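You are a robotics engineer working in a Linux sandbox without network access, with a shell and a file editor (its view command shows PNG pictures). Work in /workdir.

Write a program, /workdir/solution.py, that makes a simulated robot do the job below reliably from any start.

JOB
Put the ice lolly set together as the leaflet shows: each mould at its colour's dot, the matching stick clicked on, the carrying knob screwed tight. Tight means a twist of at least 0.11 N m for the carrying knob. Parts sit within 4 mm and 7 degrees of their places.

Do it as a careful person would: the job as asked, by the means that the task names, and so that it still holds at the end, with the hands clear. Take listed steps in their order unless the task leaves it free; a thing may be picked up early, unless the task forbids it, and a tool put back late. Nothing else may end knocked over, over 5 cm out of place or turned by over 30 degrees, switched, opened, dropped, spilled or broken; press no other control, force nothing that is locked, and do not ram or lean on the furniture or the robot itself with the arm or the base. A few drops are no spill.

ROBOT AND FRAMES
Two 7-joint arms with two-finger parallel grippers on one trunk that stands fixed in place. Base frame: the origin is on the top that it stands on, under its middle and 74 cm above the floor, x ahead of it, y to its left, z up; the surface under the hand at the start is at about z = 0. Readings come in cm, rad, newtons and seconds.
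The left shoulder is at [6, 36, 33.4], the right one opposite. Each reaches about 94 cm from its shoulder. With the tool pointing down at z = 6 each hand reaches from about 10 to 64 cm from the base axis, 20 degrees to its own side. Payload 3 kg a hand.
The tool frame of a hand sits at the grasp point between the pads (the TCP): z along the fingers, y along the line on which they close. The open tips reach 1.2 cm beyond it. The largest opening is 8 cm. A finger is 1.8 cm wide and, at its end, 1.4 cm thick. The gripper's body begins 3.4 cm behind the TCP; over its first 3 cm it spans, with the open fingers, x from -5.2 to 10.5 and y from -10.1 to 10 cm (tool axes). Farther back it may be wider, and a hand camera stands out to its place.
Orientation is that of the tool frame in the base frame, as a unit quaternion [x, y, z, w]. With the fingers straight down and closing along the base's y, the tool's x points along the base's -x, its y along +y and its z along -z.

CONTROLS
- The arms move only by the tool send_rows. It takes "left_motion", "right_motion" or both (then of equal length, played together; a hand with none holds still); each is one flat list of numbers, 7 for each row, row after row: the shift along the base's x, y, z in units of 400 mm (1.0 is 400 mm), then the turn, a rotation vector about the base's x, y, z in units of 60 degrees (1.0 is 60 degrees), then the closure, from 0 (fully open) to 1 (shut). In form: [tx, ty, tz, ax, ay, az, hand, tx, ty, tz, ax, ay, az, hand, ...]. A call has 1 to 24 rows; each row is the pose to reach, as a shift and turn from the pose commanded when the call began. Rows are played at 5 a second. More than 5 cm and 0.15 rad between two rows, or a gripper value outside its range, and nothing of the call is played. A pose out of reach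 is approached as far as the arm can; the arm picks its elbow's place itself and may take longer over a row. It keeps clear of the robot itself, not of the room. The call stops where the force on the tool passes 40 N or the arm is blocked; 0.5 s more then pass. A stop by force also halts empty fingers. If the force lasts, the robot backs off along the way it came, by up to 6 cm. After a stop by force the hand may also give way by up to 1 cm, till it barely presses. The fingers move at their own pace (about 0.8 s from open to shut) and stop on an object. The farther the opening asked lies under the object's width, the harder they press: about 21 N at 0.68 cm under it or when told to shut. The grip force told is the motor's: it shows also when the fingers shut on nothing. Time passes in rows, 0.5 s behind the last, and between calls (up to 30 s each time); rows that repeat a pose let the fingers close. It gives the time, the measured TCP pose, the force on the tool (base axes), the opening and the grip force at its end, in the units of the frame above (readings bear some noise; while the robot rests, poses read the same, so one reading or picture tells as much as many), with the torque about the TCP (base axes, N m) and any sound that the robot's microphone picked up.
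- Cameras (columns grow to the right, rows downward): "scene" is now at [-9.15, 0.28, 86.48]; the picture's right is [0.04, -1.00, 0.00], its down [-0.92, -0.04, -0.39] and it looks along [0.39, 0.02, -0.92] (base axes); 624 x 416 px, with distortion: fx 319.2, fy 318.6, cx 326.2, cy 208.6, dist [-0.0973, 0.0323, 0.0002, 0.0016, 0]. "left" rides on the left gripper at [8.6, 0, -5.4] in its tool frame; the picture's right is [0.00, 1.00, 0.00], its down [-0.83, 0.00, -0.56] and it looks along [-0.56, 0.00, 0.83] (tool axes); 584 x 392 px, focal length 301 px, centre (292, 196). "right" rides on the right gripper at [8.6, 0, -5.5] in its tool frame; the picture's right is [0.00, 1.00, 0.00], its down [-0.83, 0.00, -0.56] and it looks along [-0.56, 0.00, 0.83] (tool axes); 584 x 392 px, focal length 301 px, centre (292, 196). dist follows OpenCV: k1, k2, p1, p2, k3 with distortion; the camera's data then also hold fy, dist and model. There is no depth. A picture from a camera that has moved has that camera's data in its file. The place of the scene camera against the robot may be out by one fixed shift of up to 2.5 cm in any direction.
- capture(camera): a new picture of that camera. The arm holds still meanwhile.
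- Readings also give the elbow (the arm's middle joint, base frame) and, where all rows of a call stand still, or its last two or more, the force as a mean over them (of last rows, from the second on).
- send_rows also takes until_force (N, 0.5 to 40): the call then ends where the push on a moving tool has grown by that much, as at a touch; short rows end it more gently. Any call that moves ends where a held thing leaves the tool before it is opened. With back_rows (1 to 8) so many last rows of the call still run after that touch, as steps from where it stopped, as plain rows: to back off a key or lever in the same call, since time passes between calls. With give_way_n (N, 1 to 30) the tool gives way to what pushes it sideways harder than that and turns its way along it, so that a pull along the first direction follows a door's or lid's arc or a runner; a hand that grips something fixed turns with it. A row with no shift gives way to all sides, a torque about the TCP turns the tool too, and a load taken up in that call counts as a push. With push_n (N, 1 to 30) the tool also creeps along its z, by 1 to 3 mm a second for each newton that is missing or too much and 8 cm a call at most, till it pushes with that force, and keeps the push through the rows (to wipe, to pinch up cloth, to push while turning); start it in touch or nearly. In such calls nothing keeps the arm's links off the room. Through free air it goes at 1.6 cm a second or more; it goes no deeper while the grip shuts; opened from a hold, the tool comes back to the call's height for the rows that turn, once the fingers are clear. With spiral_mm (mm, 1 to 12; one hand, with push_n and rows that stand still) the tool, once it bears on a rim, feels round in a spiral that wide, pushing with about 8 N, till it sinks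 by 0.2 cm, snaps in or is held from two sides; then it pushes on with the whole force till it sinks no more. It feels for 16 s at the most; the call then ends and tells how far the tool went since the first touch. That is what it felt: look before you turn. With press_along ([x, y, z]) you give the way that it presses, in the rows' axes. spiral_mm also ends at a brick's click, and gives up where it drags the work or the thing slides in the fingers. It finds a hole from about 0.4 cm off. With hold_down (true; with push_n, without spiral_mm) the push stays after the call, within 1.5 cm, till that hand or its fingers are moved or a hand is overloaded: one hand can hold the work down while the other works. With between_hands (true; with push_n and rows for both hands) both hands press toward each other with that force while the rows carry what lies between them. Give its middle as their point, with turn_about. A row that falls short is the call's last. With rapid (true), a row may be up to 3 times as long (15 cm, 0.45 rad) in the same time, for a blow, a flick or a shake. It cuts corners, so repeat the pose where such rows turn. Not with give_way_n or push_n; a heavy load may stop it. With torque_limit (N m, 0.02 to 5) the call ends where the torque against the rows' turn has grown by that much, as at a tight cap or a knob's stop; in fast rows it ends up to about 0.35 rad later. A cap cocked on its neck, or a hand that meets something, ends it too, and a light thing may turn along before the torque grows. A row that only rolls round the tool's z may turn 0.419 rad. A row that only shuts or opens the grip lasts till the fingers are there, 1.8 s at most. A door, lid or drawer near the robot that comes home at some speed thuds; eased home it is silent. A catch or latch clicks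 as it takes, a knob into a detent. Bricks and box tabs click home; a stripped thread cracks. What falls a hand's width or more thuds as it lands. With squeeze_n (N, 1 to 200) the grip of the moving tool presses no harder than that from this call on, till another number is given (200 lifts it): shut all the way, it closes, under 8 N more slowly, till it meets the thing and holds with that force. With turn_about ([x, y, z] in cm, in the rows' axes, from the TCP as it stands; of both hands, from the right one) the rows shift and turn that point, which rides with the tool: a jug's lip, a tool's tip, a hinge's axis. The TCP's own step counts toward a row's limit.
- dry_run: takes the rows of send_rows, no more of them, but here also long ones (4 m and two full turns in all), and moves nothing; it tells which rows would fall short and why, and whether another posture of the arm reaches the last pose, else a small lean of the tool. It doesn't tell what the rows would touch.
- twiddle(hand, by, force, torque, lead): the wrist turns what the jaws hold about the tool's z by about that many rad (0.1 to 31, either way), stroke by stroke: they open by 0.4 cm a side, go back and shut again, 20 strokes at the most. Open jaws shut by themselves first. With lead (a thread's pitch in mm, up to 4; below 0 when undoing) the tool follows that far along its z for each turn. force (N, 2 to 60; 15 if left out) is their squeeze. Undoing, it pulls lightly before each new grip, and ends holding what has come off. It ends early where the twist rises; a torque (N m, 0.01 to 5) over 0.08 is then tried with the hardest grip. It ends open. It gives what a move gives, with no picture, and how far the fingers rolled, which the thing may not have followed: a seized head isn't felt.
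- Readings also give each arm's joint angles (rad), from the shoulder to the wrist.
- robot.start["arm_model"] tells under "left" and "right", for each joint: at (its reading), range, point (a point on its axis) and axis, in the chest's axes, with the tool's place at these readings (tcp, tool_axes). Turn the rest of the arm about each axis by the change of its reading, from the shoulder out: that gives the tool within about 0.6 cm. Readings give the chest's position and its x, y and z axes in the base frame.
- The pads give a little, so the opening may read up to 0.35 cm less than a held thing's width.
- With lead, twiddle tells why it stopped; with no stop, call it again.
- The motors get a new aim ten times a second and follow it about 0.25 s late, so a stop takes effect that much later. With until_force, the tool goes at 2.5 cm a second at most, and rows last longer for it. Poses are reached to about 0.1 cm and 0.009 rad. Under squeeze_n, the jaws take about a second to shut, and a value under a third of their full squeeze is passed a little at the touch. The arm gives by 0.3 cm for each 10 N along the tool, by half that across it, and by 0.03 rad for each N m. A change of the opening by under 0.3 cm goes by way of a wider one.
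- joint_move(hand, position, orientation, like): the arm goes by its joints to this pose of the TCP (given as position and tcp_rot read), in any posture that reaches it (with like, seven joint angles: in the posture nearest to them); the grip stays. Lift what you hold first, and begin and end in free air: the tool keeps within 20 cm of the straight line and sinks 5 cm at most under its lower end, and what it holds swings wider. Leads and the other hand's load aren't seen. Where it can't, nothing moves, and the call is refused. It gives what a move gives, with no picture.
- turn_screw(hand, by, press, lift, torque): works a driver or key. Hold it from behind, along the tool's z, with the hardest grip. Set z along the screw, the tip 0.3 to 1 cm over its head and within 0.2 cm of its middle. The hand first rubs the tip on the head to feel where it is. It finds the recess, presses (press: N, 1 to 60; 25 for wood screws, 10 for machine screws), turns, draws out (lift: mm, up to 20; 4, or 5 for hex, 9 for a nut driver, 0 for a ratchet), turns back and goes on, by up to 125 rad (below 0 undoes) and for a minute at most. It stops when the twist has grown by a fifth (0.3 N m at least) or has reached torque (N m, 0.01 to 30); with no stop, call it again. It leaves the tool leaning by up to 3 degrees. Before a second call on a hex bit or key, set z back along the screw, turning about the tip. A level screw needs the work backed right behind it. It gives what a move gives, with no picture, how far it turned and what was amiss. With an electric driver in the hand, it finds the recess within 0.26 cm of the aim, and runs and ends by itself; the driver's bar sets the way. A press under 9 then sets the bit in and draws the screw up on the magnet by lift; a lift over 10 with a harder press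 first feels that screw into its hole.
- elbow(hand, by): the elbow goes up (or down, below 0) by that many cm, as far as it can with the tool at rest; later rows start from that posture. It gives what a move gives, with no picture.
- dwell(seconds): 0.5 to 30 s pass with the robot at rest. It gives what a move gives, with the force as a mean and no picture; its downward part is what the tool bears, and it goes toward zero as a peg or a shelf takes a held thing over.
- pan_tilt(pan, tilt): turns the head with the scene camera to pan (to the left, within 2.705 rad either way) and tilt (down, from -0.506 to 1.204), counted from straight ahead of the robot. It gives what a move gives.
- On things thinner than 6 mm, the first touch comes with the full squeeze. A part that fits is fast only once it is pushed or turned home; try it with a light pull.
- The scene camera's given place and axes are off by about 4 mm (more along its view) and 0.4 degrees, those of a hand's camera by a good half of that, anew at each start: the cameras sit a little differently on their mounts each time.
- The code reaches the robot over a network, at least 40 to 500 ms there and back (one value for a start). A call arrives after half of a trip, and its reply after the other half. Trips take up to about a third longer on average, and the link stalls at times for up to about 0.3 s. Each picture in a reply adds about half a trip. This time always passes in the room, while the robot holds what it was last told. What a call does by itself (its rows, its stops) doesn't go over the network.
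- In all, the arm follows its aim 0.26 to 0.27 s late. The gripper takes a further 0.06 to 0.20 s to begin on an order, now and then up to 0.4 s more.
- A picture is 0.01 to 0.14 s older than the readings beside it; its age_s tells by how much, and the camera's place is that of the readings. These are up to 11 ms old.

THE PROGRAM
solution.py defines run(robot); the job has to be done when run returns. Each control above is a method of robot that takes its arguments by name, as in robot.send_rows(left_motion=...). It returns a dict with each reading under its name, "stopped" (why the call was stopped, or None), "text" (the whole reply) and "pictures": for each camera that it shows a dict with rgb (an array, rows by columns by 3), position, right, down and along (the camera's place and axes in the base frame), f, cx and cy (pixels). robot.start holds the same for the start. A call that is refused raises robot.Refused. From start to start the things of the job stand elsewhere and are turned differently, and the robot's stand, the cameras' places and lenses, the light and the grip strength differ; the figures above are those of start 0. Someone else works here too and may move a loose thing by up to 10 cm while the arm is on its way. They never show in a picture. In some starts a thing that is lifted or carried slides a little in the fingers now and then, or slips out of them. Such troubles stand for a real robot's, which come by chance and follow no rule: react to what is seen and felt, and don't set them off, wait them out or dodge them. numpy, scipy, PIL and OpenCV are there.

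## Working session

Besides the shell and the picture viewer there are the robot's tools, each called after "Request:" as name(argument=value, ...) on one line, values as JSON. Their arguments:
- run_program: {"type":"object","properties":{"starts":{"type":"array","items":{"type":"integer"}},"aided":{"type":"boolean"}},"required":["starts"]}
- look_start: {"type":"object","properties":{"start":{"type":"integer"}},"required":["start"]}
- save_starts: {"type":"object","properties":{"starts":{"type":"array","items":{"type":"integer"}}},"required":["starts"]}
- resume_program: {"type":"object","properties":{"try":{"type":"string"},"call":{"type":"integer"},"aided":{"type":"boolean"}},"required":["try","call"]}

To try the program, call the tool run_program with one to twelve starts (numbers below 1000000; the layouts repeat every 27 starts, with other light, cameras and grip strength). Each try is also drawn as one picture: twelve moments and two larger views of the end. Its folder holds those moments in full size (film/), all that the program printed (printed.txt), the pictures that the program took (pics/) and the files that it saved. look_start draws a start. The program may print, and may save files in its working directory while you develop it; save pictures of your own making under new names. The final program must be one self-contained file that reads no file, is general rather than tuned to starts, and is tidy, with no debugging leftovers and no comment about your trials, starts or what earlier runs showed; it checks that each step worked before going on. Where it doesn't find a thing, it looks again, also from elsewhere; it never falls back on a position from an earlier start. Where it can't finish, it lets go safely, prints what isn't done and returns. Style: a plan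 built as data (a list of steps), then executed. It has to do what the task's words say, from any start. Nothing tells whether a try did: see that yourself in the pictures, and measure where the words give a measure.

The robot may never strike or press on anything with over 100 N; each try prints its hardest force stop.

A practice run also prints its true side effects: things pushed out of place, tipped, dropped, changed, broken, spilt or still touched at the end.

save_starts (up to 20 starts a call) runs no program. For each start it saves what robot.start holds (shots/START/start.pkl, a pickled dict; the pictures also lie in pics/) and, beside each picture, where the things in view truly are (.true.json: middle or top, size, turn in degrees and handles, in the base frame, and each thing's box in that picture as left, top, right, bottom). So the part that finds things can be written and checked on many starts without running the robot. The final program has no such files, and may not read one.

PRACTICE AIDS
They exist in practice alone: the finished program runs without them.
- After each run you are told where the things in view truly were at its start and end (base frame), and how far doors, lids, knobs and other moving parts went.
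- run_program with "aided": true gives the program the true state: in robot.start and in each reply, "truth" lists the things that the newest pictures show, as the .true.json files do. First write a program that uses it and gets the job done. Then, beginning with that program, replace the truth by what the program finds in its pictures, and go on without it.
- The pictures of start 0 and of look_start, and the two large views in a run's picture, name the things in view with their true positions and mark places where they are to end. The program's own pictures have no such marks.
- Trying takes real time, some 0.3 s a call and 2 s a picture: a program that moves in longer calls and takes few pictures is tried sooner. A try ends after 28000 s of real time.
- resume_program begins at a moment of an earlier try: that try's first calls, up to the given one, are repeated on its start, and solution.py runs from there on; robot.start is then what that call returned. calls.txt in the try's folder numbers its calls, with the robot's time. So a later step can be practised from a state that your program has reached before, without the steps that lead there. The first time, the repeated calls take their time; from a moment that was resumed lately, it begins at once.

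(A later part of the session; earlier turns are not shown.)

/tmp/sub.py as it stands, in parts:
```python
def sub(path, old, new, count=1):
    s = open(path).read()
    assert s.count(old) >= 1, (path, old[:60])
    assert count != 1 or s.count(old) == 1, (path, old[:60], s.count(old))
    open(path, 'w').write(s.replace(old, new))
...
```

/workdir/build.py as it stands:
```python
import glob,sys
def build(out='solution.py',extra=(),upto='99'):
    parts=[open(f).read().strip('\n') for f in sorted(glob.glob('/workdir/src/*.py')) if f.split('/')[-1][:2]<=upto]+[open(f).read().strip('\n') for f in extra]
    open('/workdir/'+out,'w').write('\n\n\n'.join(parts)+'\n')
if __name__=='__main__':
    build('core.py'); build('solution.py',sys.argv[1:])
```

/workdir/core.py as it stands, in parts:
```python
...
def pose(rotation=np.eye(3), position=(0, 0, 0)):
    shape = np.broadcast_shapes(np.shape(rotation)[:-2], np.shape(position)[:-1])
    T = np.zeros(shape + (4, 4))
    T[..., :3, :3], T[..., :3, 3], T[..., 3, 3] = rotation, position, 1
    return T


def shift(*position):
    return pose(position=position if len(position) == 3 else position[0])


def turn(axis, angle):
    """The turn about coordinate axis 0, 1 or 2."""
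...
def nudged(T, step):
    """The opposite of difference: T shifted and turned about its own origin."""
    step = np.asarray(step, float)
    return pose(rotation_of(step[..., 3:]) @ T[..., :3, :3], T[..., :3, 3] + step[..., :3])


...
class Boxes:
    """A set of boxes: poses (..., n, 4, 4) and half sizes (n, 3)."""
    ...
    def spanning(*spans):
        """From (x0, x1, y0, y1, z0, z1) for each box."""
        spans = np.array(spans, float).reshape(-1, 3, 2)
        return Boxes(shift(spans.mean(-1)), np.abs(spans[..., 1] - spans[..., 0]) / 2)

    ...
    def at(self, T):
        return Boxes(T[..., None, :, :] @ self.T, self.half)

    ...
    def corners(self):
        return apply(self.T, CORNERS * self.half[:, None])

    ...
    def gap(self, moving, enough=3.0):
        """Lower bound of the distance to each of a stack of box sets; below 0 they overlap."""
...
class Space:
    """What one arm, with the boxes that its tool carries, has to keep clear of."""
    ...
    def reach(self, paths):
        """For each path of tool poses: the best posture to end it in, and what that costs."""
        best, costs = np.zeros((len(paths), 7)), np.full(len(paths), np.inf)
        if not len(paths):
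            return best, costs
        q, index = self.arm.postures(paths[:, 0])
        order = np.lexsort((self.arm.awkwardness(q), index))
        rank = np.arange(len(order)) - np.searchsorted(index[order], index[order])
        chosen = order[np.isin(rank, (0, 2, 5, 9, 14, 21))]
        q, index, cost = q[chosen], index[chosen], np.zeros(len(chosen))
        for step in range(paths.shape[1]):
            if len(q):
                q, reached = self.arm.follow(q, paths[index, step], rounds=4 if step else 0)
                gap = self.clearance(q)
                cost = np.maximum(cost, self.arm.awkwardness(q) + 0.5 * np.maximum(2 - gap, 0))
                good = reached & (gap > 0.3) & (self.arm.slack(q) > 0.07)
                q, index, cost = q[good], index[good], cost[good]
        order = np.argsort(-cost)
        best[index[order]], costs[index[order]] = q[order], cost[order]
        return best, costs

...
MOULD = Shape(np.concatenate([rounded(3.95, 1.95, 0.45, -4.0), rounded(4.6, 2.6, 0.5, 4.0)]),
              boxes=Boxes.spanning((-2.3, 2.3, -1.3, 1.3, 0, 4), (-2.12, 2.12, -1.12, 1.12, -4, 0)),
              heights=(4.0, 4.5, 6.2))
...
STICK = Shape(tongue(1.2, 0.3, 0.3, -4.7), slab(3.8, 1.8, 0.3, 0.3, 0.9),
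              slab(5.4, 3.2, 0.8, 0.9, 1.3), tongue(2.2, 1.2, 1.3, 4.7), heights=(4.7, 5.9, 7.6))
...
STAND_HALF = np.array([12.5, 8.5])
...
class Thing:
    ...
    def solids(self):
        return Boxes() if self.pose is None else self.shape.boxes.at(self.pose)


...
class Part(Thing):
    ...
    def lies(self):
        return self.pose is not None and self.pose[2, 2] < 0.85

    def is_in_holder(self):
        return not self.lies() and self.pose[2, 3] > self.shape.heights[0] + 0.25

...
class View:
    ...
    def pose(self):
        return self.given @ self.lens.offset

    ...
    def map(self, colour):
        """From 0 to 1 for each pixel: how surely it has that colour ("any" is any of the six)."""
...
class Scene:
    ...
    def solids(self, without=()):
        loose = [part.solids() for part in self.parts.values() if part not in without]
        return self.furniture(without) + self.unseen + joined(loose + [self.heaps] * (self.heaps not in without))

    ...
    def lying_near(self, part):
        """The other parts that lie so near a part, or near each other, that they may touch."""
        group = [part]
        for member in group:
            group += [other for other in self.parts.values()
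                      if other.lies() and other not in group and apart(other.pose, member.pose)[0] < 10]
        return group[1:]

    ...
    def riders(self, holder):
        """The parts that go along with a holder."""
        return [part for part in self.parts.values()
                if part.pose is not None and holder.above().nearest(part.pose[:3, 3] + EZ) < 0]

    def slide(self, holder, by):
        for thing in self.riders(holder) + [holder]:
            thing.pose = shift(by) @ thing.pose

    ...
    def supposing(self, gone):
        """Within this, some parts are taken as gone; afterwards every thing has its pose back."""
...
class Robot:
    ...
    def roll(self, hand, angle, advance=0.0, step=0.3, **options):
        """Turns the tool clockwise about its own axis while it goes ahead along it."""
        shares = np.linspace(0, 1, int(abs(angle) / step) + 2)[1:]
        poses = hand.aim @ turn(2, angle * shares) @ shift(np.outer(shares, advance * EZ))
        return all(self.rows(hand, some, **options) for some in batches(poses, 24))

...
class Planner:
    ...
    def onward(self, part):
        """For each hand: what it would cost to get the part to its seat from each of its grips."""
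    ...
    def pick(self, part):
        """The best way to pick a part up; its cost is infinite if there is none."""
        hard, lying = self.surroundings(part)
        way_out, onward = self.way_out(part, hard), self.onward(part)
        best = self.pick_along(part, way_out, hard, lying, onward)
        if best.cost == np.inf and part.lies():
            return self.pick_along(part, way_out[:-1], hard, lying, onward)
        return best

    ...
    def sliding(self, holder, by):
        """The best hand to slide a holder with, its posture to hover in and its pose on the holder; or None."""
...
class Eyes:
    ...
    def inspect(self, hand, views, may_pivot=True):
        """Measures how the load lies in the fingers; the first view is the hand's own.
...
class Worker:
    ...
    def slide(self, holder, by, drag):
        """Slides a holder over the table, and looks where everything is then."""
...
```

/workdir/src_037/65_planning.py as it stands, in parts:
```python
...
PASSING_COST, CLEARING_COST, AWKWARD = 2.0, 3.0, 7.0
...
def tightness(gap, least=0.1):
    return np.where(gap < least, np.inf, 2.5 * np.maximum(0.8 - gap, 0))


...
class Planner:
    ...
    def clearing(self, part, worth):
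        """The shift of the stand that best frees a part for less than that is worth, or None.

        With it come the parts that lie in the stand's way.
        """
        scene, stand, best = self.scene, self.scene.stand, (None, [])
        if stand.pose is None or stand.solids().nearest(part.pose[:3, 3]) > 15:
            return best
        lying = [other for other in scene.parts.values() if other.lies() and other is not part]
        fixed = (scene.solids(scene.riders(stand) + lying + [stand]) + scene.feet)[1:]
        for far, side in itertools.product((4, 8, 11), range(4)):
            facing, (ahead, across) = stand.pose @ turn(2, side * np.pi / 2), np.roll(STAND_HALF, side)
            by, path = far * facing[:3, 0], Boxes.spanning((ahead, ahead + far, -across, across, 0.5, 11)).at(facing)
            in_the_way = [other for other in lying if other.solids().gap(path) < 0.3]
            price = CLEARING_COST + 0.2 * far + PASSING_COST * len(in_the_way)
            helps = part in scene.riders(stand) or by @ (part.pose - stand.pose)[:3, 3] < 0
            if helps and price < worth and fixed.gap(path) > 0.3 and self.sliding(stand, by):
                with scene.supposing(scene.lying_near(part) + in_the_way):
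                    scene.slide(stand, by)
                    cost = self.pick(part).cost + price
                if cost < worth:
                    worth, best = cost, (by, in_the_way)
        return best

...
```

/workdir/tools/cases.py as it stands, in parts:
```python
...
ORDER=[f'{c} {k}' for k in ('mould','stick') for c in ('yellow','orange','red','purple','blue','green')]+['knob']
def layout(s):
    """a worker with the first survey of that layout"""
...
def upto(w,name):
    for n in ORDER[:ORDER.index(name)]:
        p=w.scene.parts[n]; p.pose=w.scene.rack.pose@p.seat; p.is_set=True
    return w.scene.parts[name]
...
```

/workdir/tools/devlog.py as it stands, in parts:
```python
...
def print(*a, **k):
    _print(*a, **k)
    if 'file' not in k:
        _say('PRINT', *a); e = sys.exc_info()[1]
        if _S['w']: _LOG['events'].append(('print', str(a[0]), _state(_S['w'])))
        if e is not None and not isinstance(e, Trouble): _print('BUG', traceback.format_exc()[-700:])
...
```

View /workdir/runs/037_start1018/film.png

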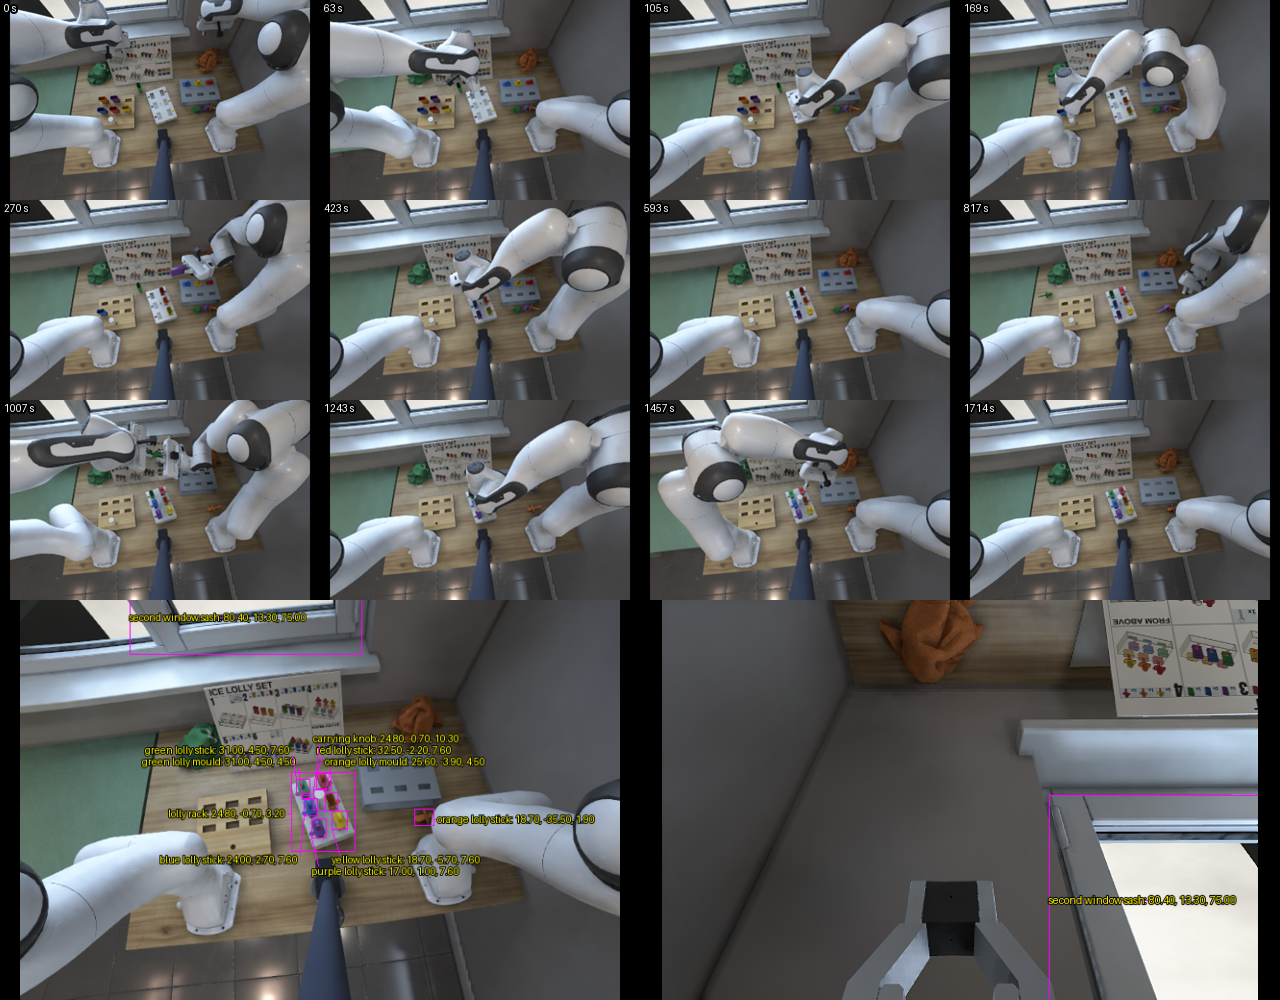

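```bash
cd /workdir; ls runs/037_start1018 runs/037_start1018/pics | head -12; ls runs/037_start1018/pics | wc -l; head -c 700 runs/037_start1018/pics/*_right.json | head -30; for d in runs/*; do s=${d##*start}; [ $((s % 27)) = 19 ] && ls -la $d/*.pkl 2>/dev/null; done; grep "pick orange stick\|clearing\|\] slide\|pick purple stick\|pick green stick\|confirm orange stick\|PRINT" runs/025_start19/dev.txt | cut -c1-150 | head -40
```

```text
runs/037_start1018:
calls.txt
film
film.png
pics
printed.txt
solution.py

runs/037_start1018/pics:
000_left.json
000_left.png
000_right.json
348
==> runs/037_start1018/pics/000_right.json <==
{"position": [48.69, -35.97, 34.28], "right": [0.0001, 1.0, -0.0002], "down": [0.826, 0.0, 0.5637], "along": [0.5637, -0.0002, -0.826], "f": 301.3, "cx": 292.0, "cy": 196.0, "age_s": 0.022}
==> runs/037_start1018/pics/022_right.json <==
{"position": [50.0, -37.95, 43.97], "right": [-0.999, 0.0013, 0.0444], "down": [-0.0028, 0.9956, -0.094], "along": [-0.0443, -0.0941, -0.9945], "f": 301.3, "cx": 292.0, "cy": 196.0, "age_s": 0.05}
==> runs/037_start1018/pics/025_right.json <==
{"position": [33.92, -41.9, 41.96], "right": [-0.8419, 0.5023, 0.1973], "down": [0.4881, 0.8647, -0.1187], "along": [-0.2302, -0.0036, -0.9731], "f": 301.3, "cx": 292.0, "cy": 196.0, "age_s": 0.045}
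==> runs/037_start1018/pics/028_right.json <==
{"position": [25.91, -13.96, 41.92], "right": [0.4881, 0.8336, -0.2587], "down": [0.8718, -0.4794, 0.1002], "along": [-0.0404, -0.2744, -0.9607], "f": 301.3, "cx": 292.0, "cy": 196.0, "age_s": 0.023}
==> runs/037_start1018/pics/030_right.json <==
{"position": [45.94, -6.03, 41.94], "right": [0.9826, 0.0029, -0.1857], "down": [0.0026, -1.0, -0.0017], "along": [-0.1857, 0.0012, -0.9826], "f": 301.3, "cx": 292.0, "cy": 196.0, "age_s": 0.052}
==> runs/037_start1018/pics/041_right.json <==
{"position": [32.19, -11.31, 29.91], "right": [-0.3816, 0.8021, 0.4593], "down": [0.8832, 0.4629, -0.0747], "along": [-0.2726, 0.3771, -0.8851], "f": 301.3, "cx": 292.0, "cy": 196.0, "age_s": 0.024}
==> runs/037_start1018/pics/043_right.json <==
{"position": [16.94, 9.87, 29.94], "right": [-0.3802, 0.8035, -0.4581], "down": [0.8848, 0.4603, 0.0729], "along": [0.2693, -0.3776, -0.8859], "f": 301.3, "cx": 292.0, "cy": 196.0, "age_s": 0.021}
==> runs/037_start1018/pics/047_right.json <==
{"position": [23.21, 10.09, 15.97], "right": [-0.9993, 0.0368, 0.0007], "down": [0.0246, 0.6538, 0.7562], "along": [0.0275, 0.7558, -0.6543], "f": 301.3, "cx": 292.0, "cy": 196.0, "age_s": 0.053}
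==> runs/037_start1018/pics/056_right.json <==
{"position": [23.18, 11.3, 19.07], "right": [-0.9993, 0.037, 0.0012], "down": [0.0251, 0.654, 0.756], "along": [0.0272, 0.7556, -0.6545], "f": 301.3, "cx": 292.0, "cy": 196.0, "age_s": 0.05}
==> runs/037_start1018/pics/059_right.json <==
{"position": [27.99, -3.28, 19.25], "right": [0.2372, -0.9714, 0.0005], "down": [-0.6403, -0.156, 0.7521], "along": [-0.7306, -0.1787, -0.6591], "f": 301.3, "cx": 292.0, "cy": 196.0, "age_s": 0.053}
==> runs/037_start1018/pics/068_right.json <==
{"position": [29.15, -3.15, 15.94], "right": [0.2282, -0.9737, -0.0004], "down": [-0.6416, -0.1506, 0.7521], "along": [-0.7323, -0.1714, -0.6591], "f": 301.3, "cx": 292.0, "cy": 196.0, "age_s": 0.02}
==> runs/037_start1018/pics/072_right.json <==
{"position": [31.32, 27.82, 18.51], "right": [-0.9989, 0.047, 0.0023], "down": [0.0401, 0.825, 0.5636], "along": [0.0246, 0.5631, -0.826], "f": 301.3, "cx": 292.0, "cy": 196.0, "age_s": 0.024}
==> runs/037_start1018/pics/081_right.json <==
{"position": [31.34, 27.74, 21.56], "right": [-0.9993, 0.0381, 0.0023], "down": [0.0328, 0.8253, 0.5636], "along": [0.0195, 0.5634, -0.826], "f": 301.3, "cx": 292.0, "cy": 196.0, "age_s": 0.027}
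==> runs/037_start1018/pics/084_right.json <==
{"position": [17.01, -5.95, 21.72], "right": [-0.2293, 0.9733, 0.0086], "down": [0.8093, 0.1857, 0.5573], "along": [0.5409, 0.1347, -0.8303], "f": 301.3, "cx": 292.0, "cy": 196.0, "age_s": 0.029}
==> runs/037_start1018/pics/093_right.json <==
{"position": [17.18, -6.05, 18.79], "right": [-0.2295, 0.9733, 0.009], "down": [0.8091, 0.1857, 0.5575], "along": [0.541, 0.1353, -0.8301], "f": 301.3, "cx": 292.0, "cy": 196.0, "age_s": 0.024}
-rw-r--r-- 1 agent agent     4686 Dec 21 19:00 runs/008_start19/found.pkl
-rw-r--r-- 1 agent agent 11824220 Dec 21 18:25 runs/008_start19/log.pkl
[184 392s] pick orange stick NONE (4.1s)
[184 392s] pick orange stick NONE (3.4s)
[184 392s] pick orange stick NONE (3.4s)
[184 392s] pick orange stick NONE (4.2s)
[184 392s] pick orange stick cost 10.6 left z3.1 w2.2 p90 s0.9 k15 q[ 1.06  0.72  0.28  1.87  0.04  0.35 -1.15] out[0. 0. 0.] (3.5s)
[184 392s] pick orange stick cost 8.7 left z0.8 w1.0 p90 s0.9 k0 q[ 0.89  0.83  0.46  1.73 -0.29  0.45 -2.24] out[0. 0. 0.] (3.6s)
[184 392s] clearing orange stick worth inf by [10.99 -0.35 -0.  ] [] (15.4s)
[221 514s] slide_stand [10.99 -0.35 -0.  ] stand [ 42.3  -27.32   0.  ] yaw 88 home [ 31.4 -27.   -0. ] (38.0s)
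[226 525s] pick orange stick cost 9.2 left z0.8 w1.0 p90 s0.9 k0 q[1.15 1.02 0.09 1.17 0.44 1.18 0.39] out[0. 0. 0.] (3.8s)
[226 525s] pick orange stick cost 8.9 left z0.8 w1.0 p90 s0.9 k0 q[1.15 1.02 0.09 1.17 0.44 1.18 0.39] out[0. 0. 0.] (3.5s)
[226 525s] clearing orange stick worth 8.9 by None [] (0.0s)
[232 546s] confirm orange stick ERR [-0.02  0.04  0.08] tilt 106/106 yaw 1 (0.4s)
[293 672s] pick purple stick cost 10.9 left z0.8 w1.0 p90 s0.9 k30 q[1.01 0.83 0.12 1.61 0.78 1.02 0.71] out[0. 0. 0.] (2.5s)
[293 672s] pick purple stick cost 7.2 left z-4.2 w0.3 p150 s0.9 k45 q[ 0.91  0.63  0.55  2.27  0.6  -0.25  0.72] out[0. 0. 0.] (2.3s)
[293 672s] clearing purple stick worth 7.2 by None [] (0.0s)
[299 688s] pick green stick cost 2.2 left z-2.0 w0.3 p135 s0.0 k0 q[ 1.06  0.45  0.22  2.3  -0.76  0.16 -2.4 ] out[0. 0. 0.] (1.0s)
[322 738s] pick purple stick cost 6.0 left z-3.4 w1.2 p150 s0.0 k30 q[1.25 0.56 0.13 2.05 2.63 0.29 0.46] out[0. 0. 0.] (2.0s)
[383 863s] pick green stick cost 2.3 left z-2.0 w0.3 p90 s0.0 k0 q[-0.6   0.12  0.29  2.7  -0.93  0.68 -0.51] out[0. 0. 0.] (1.2s)
[433 973s] PRINT Trying to start the carrying knob on its stud: it is not in the fingers as it should be.
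[437 978s] PRINT Trying to start the carrying knob on its stud: the knob is not where it was.
[474 1048s] clearing knob worth 7.1 by None [] (11.1s)
[611 1339s] slide_stand [-10.93   0.32  -0.  ] stand [ 31.48 -27.07  -0.  ] yaw 88 home [ 31.4 -27.   -0. ] (10.4s)
[623 1366s] PRINT The lolly set is put together.
```

```bash
cd /workdir; cat src/20_arm.py | sed -n 1,147p; cat > /tmp/c19.py <<'EOF'
from cases import *
import time
w=layout(19); p=upto(w,'orange stick'); sc=w.scene; P=w.planner
print(p.pose.round(2), sc.stand.pose[:3,3], sc.leaflet.pose[:3,3], sc.back, sc.right, [(n,q.pose[:3,3].round(1)) for n,q in sc.parts.items() if q.lies()])
print('heaps', sc.heaps.corners().reshape(-1,3)[sc.heaps.corners().reshape(-1,3)[:,1]<0].min(0))
lying=[o for o in sc.parts.values() if o.lies() and o is not p]
fixed=(sc.solids(sc.riders(sc.stand)+lying+[sc.stand])+sc.feet)[1:]
for far,side in itertools.product((4,8,11),range(4)):
    facing,(ahead,across)=sc.stand.pose@turn(2,side*np.pi/2),np.roll(STAND_HALF,side)
    by,path=far*facing[:3,0],Boxes.spanning((ahead,ahead+far,-across,across,0.5,11)).at(facing)
    helps=by@(p.pose-sc.stand.pose)[:3,3]<0
    if not helps: continue
    ok=fixed.gap(path); sl=P.sliding(sc.stand,by) is not None
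    with sc.supposing(sc.lying_near(p)):
        sc.slide(sc.stand,by); c=P.pick(p).cost if ok>-2 else None
    print(by.round(1),'gap',np.round(ok,2),'slide',sl,'cost',c,flush=True)
EOF
timeout 300 ./py /tmp/c19.py; grep -c . runs/037_start1018/calls.txt
```

```text
# ----------------------------------------------------------------------------
# The arms: kinematics and shape.
# ----------------------------------------------------------------------------

HANDS = ("left", "right")
WIDEST = 8.0

# From each joint to the next, with the arm stretched upward; the last ends at the TCP.
LINKS = np.array([[0, 0, 0], [0, 0, 0], [0, 0, 0], [8.25, 0, 31.6], [-8.25, 0, 38.4],
                  [0, 0, 0], [-8.8, 0, 20.7]])

# Balls that fill the right arm (link, x, y, z, radius); the left is its mirror image.
ARM_BALLS = np.array([
    [0, 0, 0, -29, 6.8], [0, 0, 0, -23, 6.4], [0, 0, 0, -17, 6.0], [0, 0, -1.5, -11, 6.0],
    [0, 0, -5, -5.5, 5.8], [0, 0, -7.3, 0, 5.9], [0, 0, 0, 0, 6.0], [0, 0, 7.3, 0, 5.9],
    [1, 0, 5, 5.5, 5.8], [1, 0, 1.5, 11, 6.0], [1, 0, 0, 17, 6.0],
    [2, 0, 0, 22, 5.9], [2, 3, -2.5, 26.5, 5.7],
    [3, 0, -5.8, 0, 5.6], [3, 0, 0, 0, 5.6], [3, 0, 5.8, 0, 5.6], [3, -5, 2.5, 5, 5.6],
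    [3, -8.25, 0, 10, 5.8], [4, 0, 0, -23, 5.6],
    [4, 0, 4.5, -18.5, 4.6], [4, 0, 7.5, -14, 3.8], [4, 0, 8.5, -10, 3.9], [4, 0, 8.8, -5.5, 4.2],
    [4, 0, 8.2, 0, 5.1], [4, 0, 3, 0, 5.0], [5, 0, 0, 0, 4.8], [5, -4.5, 0, 0, 4.7],
    [5, -8.8, 0, -5, 4.5], [5, -8.8, 0, 0, 4.6], [5, -8.8, 0, 4, 4.6]])
BALL_LINK = ARM_BALLS[:, 0].astype(int)
BALL_RADIUS = ARM_BALLS[:, 4]
ROOT_BALLS, INNER_BALLS = slice(0, 10), slice(0, 23)
MOVING_BALLS, FAR_BALLS = slice(4, None), slice(22, None)

GRIPPER_BODY = Boxes.spanning(
    (-2.05, 2.05, -10.2, 10.2, -11.6, -3.4), (-5.2, -2, -1.6, 1.6, -7.9, -4.1),
    (7.4, 11.2, -1.4, 1.4, -8.2, -4.5), (2, 8, -0.7, 0.7, -9.9, -6.8),
    (-3.2, 3.2, -2.6, 2.6, -11, -9.2), (-4.4, 4.4, -2.4, 2.4, -16, -10.8),
    (-3.5, 3.5, -3.8, 3.8, -16, -10.8), (-2.2, 2.2, -9.2, 9.2, -15, -11.2))
SHUT_GRIPPER = GRIPPER_BODY + Boxes.spanning(*[
    (-width, width, side * inner, side * outer, low, high) for side in (-1, 1)
    for width, inner, outer, low, high in ((0.9, 0, 1.45, -0.9, 1.2), (1.0, 0.8, 2.1, -2.0, -0.9),
                                           (1.05, 0.8, 2.7, -3.4, -2.0))])
FINGER_SIDES = np.outer([0] * len(GRIPPER_BODY) + [-1] * 3 + [1] * 3, EY)


def gripper(opening):
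    return Boxes(shift(np.multiply.outer(opening, FINGER_SIDES / 2)) @ SHUT_GRIPPER.T, SHUT_GRIPPER.half)


def backed(tool, by):
    """The tool drawn back along its fingers."""
    return tool @ shift(0, 0, -by)


def raised(T, by):
    return shift(0, 0, by) @ T


FOOT = Boxes.spanning((-15.5, 3, -9.8, 9.8, 0, 2), (-15.5, 0, -7.5, 7.5, 0, 12), (0, 7.3, -5.5, 5.5, 0, 3))
FARTHEST_BACK = -0.95


class Arm:
    """Geometry of one arm.  Joint values are as the robot reads them.

    The robot does not let the gripper's body into the guarded space around either arm's foot.
    """

    def __init__(self, model, chest):
        self.shoulder = np.array(model["point"][0]) + chest
        self.mirror = np.sign(model["axis"][0][2])
        self.signs = np.where(np.arange(7) % 2, 1, self.mirror)
        self.low, self.high = np.array(model["range"]).T
        self.ball_places = ARM_BALLS[:, 1:4] * [1, self.mirror, 1]
        self.low[1] = FARTHEST_BACK
        self.foot = FOOT.at(shift(self.shoulder * [1, 1, 0]))
        self.guarded = joined((FOOT.grown(2.0) + column(10, 0, 15.3, 6)).at(shift(self.shoulder * [1, side, 0]))
                              for side in (1, -1))

    def frames(self, q):
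        angles = np.asarray(q) * self.signs
        T, frames = shift(self.shoulder), []
        for i in range(7):
            step = turn(1 if i % 2 else 2, angles[..., i])
            step[..., :3, 3] = LINKS[i]
            T = T @ step
            frames.append(T)
        return np.stack(frames, -3)

    def tool(self, q):
        return self.frames(q)[..., 6, :, :]

    def balls(self, frames):
        F = frames[..., BALL_LINK, :3, :]
        return np.einsum("...ij,...j->...i", F[..., :3], self.ball_places) + F[..., 3]

    def slack(self, q):
        """How far the joints are from their ends, and the elbow from folding or stretching."""
        ends = np.minimum(q - self.low, self.high - q).min(-1)
        folded = self.high[3] - q[..., 3] - 0.1 * np.sin(q[..., 4]) ** 2
        return np.minimum(ends, np.minimum(folded, q[..., 3] - 0.62))

    def postures(self, tools, margin=0.1):
        """Joint values that reach each pose, one for every few degrees of the last joint.

        Returns the postures and the number of the pose that each belongs to.
        """
        rolls = np.arange(self.low[6] + margin, self.high[6] - margin, 0.11) * self.mirror
        index, q7 = (a.ravel() for a in np.meshgrid(np.arange(len(tools)), rolls, indexing="ij"))
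        R6 = tools[index, :3, :3] @ turn(2, -q7)[:, :3, :3]
        wrist = tools[index, :3, 3] - R6 @ LINKS[6] - self.shoulder
        upper, fore = length(LINKS[3]), length(LINKS[4])
        cosine = (length(wrist) ** 2 - upper ** 2 - fore ** 2) / (2 * upper * fore)
        q4 = np.arccos(np.clip(cosine, -1, 1)) + np.arccos(LINKS[3] @ LINKS[4] / (upper * fore))
        in_forearm = turn(1, -q4)[:, :3, :3] @ LINKS[3] + LINKS[4]
        in_hand = np.einsum("nji,nj->ni", R6, wrist)
        ratio = in_forearm[:, 2] / np.hypot(in_hand[:, 0], in_hand[:, 2])
        keep = (cosine < 1) & (q4 < self.high[3]) & (np.abs(ratio) < 1)
        index, q7, q4, R6, in_forearm, in_hand, ratio = (
            a[keep] for a in (index, q7, q4, R6, in_forearm, in_hand, ratio))
        found = []
        for bend in (1, -1):
            q6 = bend * np.arccos(ratio) - np.arctan2(in_hand[:, 0], in_hand[:, 2])
            ahead = np.cos(q6) * in_hand[:, 0] + np.sin(q6) * in_hand[:, 2]
            q5 = np.arctan2(0, in_forearm[:, 0]) - np.arctan2(in_hand[:, 1], ahead)
            R3 = R6 @ (turn(1, -q6) @ turn(2, -q5) @ turn(1, -q4))[:, :3, :3]
            for s in (1, -1):
                found.append(np.stack([np.arctan2(s * R3[:, 1, 2], s * R3[:, 0, 2]),
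                                       s * np.arccos(np.clip(R3[:, 2, 2], -1, 1)),
                                       np.arctan2(s * R3[:, 2, 1], -s * R3[:, 2, 0]),
                                       q4, q5, q6, q7], -1))
        q = (np.concatenate(found) * self.signs - self.low) % (2 * np.pi) + self.low
        keep = (self.slack(q) > margin) & (np.abs(q[:, [0, 2]]).max(-1) < 2.2)
        return q[keep], np.tile(index, 4)[keep]

    def follow(self, q, goal, rounds=5):
        """The postures nearest to q that reach the goals, and whether they do."""
        q = np.array(q, float)
        weight = np.array([1, 1, 1, 30, 30, 30.0])
        for _ in range(rounds):
            F = self.frames(q)
            axes = np.where((np.arange(7) % 2)[:, None], F[..., :3, 1], F[..., :3, 2]) * self.signs[:, None]
            J = np.concatenate([np.cross(axes, F[..., 6:, :3, 3] - F[..., :3, 3]), axes], -1) * weight
            error = difference(F[..., 6, :, :], goal) * weight
            step = (J @ np.linalg.solve(np.swapaxes(J, -1, -2) @ J + 0.5 * np.eye(6), error[..., None]))[..., 0]
            q += step * np.minimum(1, 0.5 / (np.abs(step).max(-1, keepdims=True) + 1e-9))
        distance, angle = apart(self.tool(q), goal)
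        return q, (distance < 0.1) & (angle < 0.01)

    def awkwardness(self, q):
        """Low for an upright elbow, a plain wrist and joints far from their ends."""
        return (0.25 * q[..., 2] ** 2 + 0.06 * q[..., 4] ** 2
                + 6 * np.maximum(0.25 - self.slack(q), 0) + 0.5 * np.maximum(0.2 - np.abs(q[..., 5]), 0))
[[  0.87  -0.05   0.49  19.19]
 [ -0.48  -0.3    0.82 -34.04]
 [  0.11  -0.95  -0.29   1.78]
 [  0.     0.     0.     1.  ]] [ 3.14288644e+01 -2.70073221e+01 -3.16171286e-05] [5.42932797e+01 9.91748252e+00 1.94897444e-06] 68.75 -60.25 [('orange stick', array([ 19.2, -34. ,   1.8])), ('green stick', array([ 18.6, -22.2,   2.9])), ('purple stick', array([ 19. , -27.8,   1.8]))]
heaps [ 49.74495949 -48.85287773   0.        ]
[0.1 4.  0. ] gap 2.22 slide True cost inf
[ 4.  -0.1  0. ] gap 3.29 slide True cost inf
[0.3 8.  0. ] gap -1.65 slide True cost inf
[ 8.  -0.3  0. ] gap 2.12 slide True cost 10.475041886013239
[ 0.4 11.   0. ] gap -4.55 slide True cost None
[11.  -0.4  0. ] gap -0.88 slide True cost 9.063468280318768
785
```

```bash
cd /workdir; cat > /tmp/c19b.py <<'EOF'
from cases import *
import time, sys, inspect, core, textwrap
mode=sys.argv[1]
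if mode=='thorough':
    src=textwrap.dedent(inspect.getsource(core.Space.reach)).replace('order[np.isin(rank, (0, 2, 5, 9, 14, 21))]','order[rank%2==0]'); ns={}; exec(src,core.__dict__,ns); core.Space.reach=ns['reach']
    src=textwrap.dedent(inspect.getsource(core.Planner.pick_along)).replace('min(50,','min(150,'); exec(src,core.__dict__,ns); core.Planner.pick_along=ns['pick_along']
w=layout(19); p=upto(w,'orange stick'); sc=w.scene; P=w.planner
on=P.onward(p); P.onward=lambda part:on
rng=np.random.default_rng(1); T0=p.pose
T1=shift(18.7,-35.5,0)@turn(2,np.radians(33))@shift(-T0[0,3],-T0[1,3],0)@T0
for name,T in (('first',T0),('end',T1)):
  for far in (0,8,11):
    out=[]; t=time.time()
    for k in range(1 if far==0 else 4):
        with sc.supposing(sc.lying_near(p)):
            sc.slide(sc.stand,np.array([far,-0.03*far,0])); p.pose=nudged(T,rng.normal(size=6)*[.12,.12,.08,.01,.01,.02])
            out.append(round(float(P.pick(p).cost),1))
    print(mode,name,far,out,round(time.time()-t),flush=True)
EOF
(OMP_NUM_THREADS=1 OPENBLAS_NUM_THREADS=1 timeout 200 ./py /tmp/c19b.py plain & OMP_NUM_THREADS=1 OPENBLAS_NUM_THREADS=1 timeout 200 ./py /tmp/c19b.py thorough; wait); grep -n "def find_heaps" -A22 src/50_finding.py
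```

```text
plain first 0 [inf] 1
thorough first 0 [inf] 1
plain first 8 [inf, inf, inf, inf] 6
thorough first 8 [inf, inf, inf, inf] 6
plain first 11 [9.2, 8.8, 9.1, 9.2] 3
thorough first 11 [9.2, 8.8, 9.1, 9.0] 3
plain end 0 [inf] 1
thorough end 0 [inf] 1
plain end 8 [inf, inf, inf, inf] 4
thorough end 8 [inf, inf, inf, inf] 4
plain end 11 [7.1, 7.0, 9.0, 8.5] 2
thorough end 11 [7.1, 7.0, 8.9, 8.4] 2
157:def find_heaps(volume, left_edge):
158-    """Boxes for the large patches of colour on the table, such as clothes."""
159-    heaps = Boxes()
160-    layer = round(2 / volume.step)
161-    for colour in COLOURS:
162-        share = volume.gather(lambda view: view.map(colour), 1.5)[:, :, layer] / np.maximum(volume.count[:, :, layer], 1)
163-        patches = ndimage.binary_opening((share > 0.55) & (volume.points[:, :, layer, 1] < left_edge - 1), np.ones((5, 5)))
164-        labels, count = ndimage.label(patches)
165-        for label in range(1, count + 1):
166-            xy = volume.points[:, :, layer, :2][labels == label]
167-            if len(xy) * volume.step ** 2 > 80:
168-                variances, axes = np.linalg.eigh(np.cov(xy.T))
169-                a, b = 2 * np.sqrt(variances)
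170-                spans = [(-u * a, u * a, -v * b, v * b, 0, top)
171-                         for u, v, top in ((0.85, 0.35, 4), (0.35, 0.85, 4), (0.62, 0.62, 8.5))]
172-                heaps += Boxes.spanning(*spans).at(flat_pose(*xy.mean(0), np.arctan2(axes[1, 0], axes[0, 0])))
173-    return heaps
174-
175-
176-def spread_out(points, count):
177-    chosen = [points[0]]
178-    distance = np.full(len(points), np.inf)
179-    for _ in range(count - 1):
```

```bash
cd /workdir; cat > /tmp/e5.py <<'EOF'
from sub import *
P='src/65_planning.py'
sub(P,'''        With it come the parts that lie in the stand's way.
''','''        With it come the parts that lie in the stand's way.  At a price, the stand may dent a heap of cloth.
''')
sub(P,"fixed = (scene.solids(scene.riders(stand) + lying + [stand]) + scene.feet)[1:]","fixed = (scene.solids(scene.riders(stand) + lying + [stand, scene.heaps]) + scene.feet)[1:]")
sub(P,"price = CLEARING_COST + 0.2 * far + PASSING_COST * len(in_the_way)","price = CLEARING_COST + 0.2 * far + PASSING_COST * len(in_the_way) + tightness(scene.heaps.gap(path), -3)")
EOF
./py /tmp/e5.py; ./py build.py; grep -n "def gap" -A22 src/10_geometry.py; cat > /tmp/allc.py <<'EOF'
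from cases import *
import time, sys
rng=np.random.default_rng(2)
for s in map(int,sys.argv[1:]):
    try: w=layout(s)
    except Exception as e: print(s,'ERR',repr(e)[:80]); continue
    if w is None: print(s,'no log'); continue
    sc=w.scene; P=w.planner; line=[]
    for n in ORDER:
        p=upto(w,n)
        if p.pose is None: line.append(n+' None'); continue
        if p.shape is MOULD or (p.shape is STICK and p.is_in_holder()): continue
        on=type(P).onward(P,p); P.onward=lambda part,on=on:on
        c=P.pick(p).cost
        if c>5.5:
            out=[]; T0=p.pose
            for k in range(3):
                p.pose=nudged(T0,rng.normal(size=6)*[.15,.15,.08,.01,.01,.03]); c2=P.pick(p).cost
                if c2==np.inf:
                    with sc.supposing(sc.lying_near(p)): a=P.pick(p).cost if True else 0
                    by,way=P.clearing(p,a); out.append(f'alone {a:.1f} by {None if by is None else by[:2].round()}')
                else: out.append(f'{c2:.1f}')
            p.pose=T0; line.append(f'{n} {c:.1f} {out}')
    print(s,line,flush=True)
EOF
export OMP_NUM_THREADS=1 OPENBLAS_NUM_THREADS=1; (timeout 330 ./py /tmp/allc.py 19 20 17 1 13 0 2 4 6 10 12 14 16 18 & timeout 330 ./py /tmp/allc.py 11 8 22 9 26 3 5 7 15 21 23 24 25; wait)
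```

```text
158:    def gap(self, moving, enough=3.0):
159-        """Lower bound of the distance to each of a stack of box sets; below 0 they overlap."""
160-        if not len(self) or not len(moving):
161-            return np.full(moving.T.shape[:-3], 99.0)
162-        if moving.T.ndim > 3 and len(moving.T) > 200:
163-            return np.concatenate([self.gap(Boxes(T, moving.half), enough) for T in batches(moving.T, 200)])
164-        gaps = self.distances(moving.T[..., :3, 3]) - length(moving.half)[:, None]
165-        close = np.nonzero(gaps < enough)
166-        M = inverse(self.T)[close[-1]] @ moving.T[close[:-1]]
167-        a, b = self.half[close[-1]], moving.half[close[-2]]
168-        R, t = M[:, :3, :3], M[:, :3, 3]
169-        size = np.abs(R)
170-        best = np.maximum(np.abs(t) - a - np.einsum("nij,nj->ni", size, b),
171-                          np.abs(np.einsum("nij,ni->nj", R, t)) - b - np.einsum("nij,ni->nj", size, a))
172-        one, two = [1, 2, 0], [2, 0, 1]
173-        across = (np.abs(t[:, two, None] * R[:, one] - t[:, one, None] * R[:, two])
174-                  - a[:, one, None] * size[:, two] - a[:, two, None] * size[:, one]
175-                  - b[:, None, one] * size[:, :, two] - b[:, None, two] * size[:, :, one])
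176-        sine = np.sqrt(np.maximum(1 - R * R, 1e-9))
177-        across = np.where(sine > 0.05, across / sine, -99)
178-        gaps[close] = np.maximum(np.maximum(best.max(-1), across.max((-1, -2))), gaps[close])
179-        return gaps.min((-1, -2))
180-
11 ["yellow stick inf ['alone inf by [-8. -0.]', 'alone inf by [-8. -0.]', 'alone inf by [-8. -0.]']", "orange stick 7.5 ['7.0', '7.2', '7.1']"]
8 ["orange stick 7.8 ['10.6', '9.4', '9.4']"]
22 []
19 ["orange stick inf ['alone inf by [11. -0.]', 'alone inf by [ 8. -0.]', 'alone inf by [ 8. -0.]']", "purple stick inf ['alone inf by [ 8. -0.]', 'alone 10.2 by None', 'alone inf by [ 8. -0.]']"]
9 ["orange stick 7.7 ['7.5', '7.8', '7.6']", "red stick 6.9 ['6.6', '6.8', '7.0']", "green stick 5.8 ['5.8', '5.9', '5.8']"]
26 ["red stick 5.8 ['5.8', '6.0', '5.8']"]
20 ["yellow stick inf ['alone inf by [ -0. -11.]', 'alone inf by [ -0. -11.]', 'alone inf by [ -0. -11.]']", "red stick 6.1 ['6.1', '6.8', '6.5']", "blue stick inf ['alone inf by None', '10.3', '10.2']"]
17 ["blue stick 12.2 ['12.6', '12.2', '12.5']"]
3 ["orange stick inf ['alone inf by None', 'alone inf by None', 'alone inf by None']", "green stick 6.0 ['6.3', '6.2', '6.0']"]
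5 no log
7 ["red stick 7.1 ['7.1', '7.2', '7.4']"]
15 []
1 ["yellow stick 11.4 ['12.2', '11.9', '10.6']", "orange stick 6.0 ['6.1', '6.0', '6.0']"]
21 ["red stick 8.6 ['8.6', '8.6', '8.6']"]
23 ["green stick 8.7 ['8.5', '8.3', '8.8']"]
13 ["orange stick inf ['8.3', 'alone inf by [ 4. -0.]', '8.8']", "red stick 5.9 ['6.0', '5.9', '6.2']", "purple stick 11.7 ['11.1', '11.3', '11.3']"]
24 ["red stick 6.3 ['6.5', '6.6', '5.8']", "blue stick 6.4 ['6.9', '6.7', '6.7']"]
0 ["red stick 6.0 ['5.9', '6.8', '5.9']", "green stick 5.9 ['5.9', '6.0', '5.4']"]
2 []
25 ["yellow stick 6.0 ['5.8', '6.4', '6.4']"]
4 []
6 ["red stick 7.1 ['7.6', '7.2', '7.1']"]
10 []
12 ["purple stick 6.2 ['6.3', '6.3', '6.5']", "green stick 6.2 ['5.8', '5.4', '6.1']"]
14 ["purple stick 6.8 ['6.6', '6.6', '6.9']"]
16 ["orange stick 6.0 ['6.0', '5.8', '5.7']"]
18 []
```

```bash
cd /workdir && ls && diff solution.py solution_037.py; wc -l solution.py
```

```text
build.py
core.py
dev.txt
pics
py
runs
shots
solution.py
solution_032.py
solution_037.py
src
src_021
src_022
src_025
src_027
src_032
src_034
src_037
start0
tools
view
1707c1707
<         With it come the parts that lie in the stand's way.  At a price, the stand may dent a heap of cloth.
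---
>         With it come the parts that lie in the stand's way.
1713c1713
<         fixed = (scene.solids(scene.riders(stand) + lying + [stand, scene.heaps]) + scene.feet)[1:]
---
>         fixed = (scene.solids(scene.riders(stand) + lying + [stand]) + scene.feet)[1:]
1718c1718
<             price = CLEARING_COST + 0.2 * far + PASSING_COST * len(in_the_way) + tightness(scene.heaps.gap(path), -3)
---
>             price = CLEARING_COST + 0.2 * far + PASSING_COST * len(in_the_way)
2556 solution.py
```

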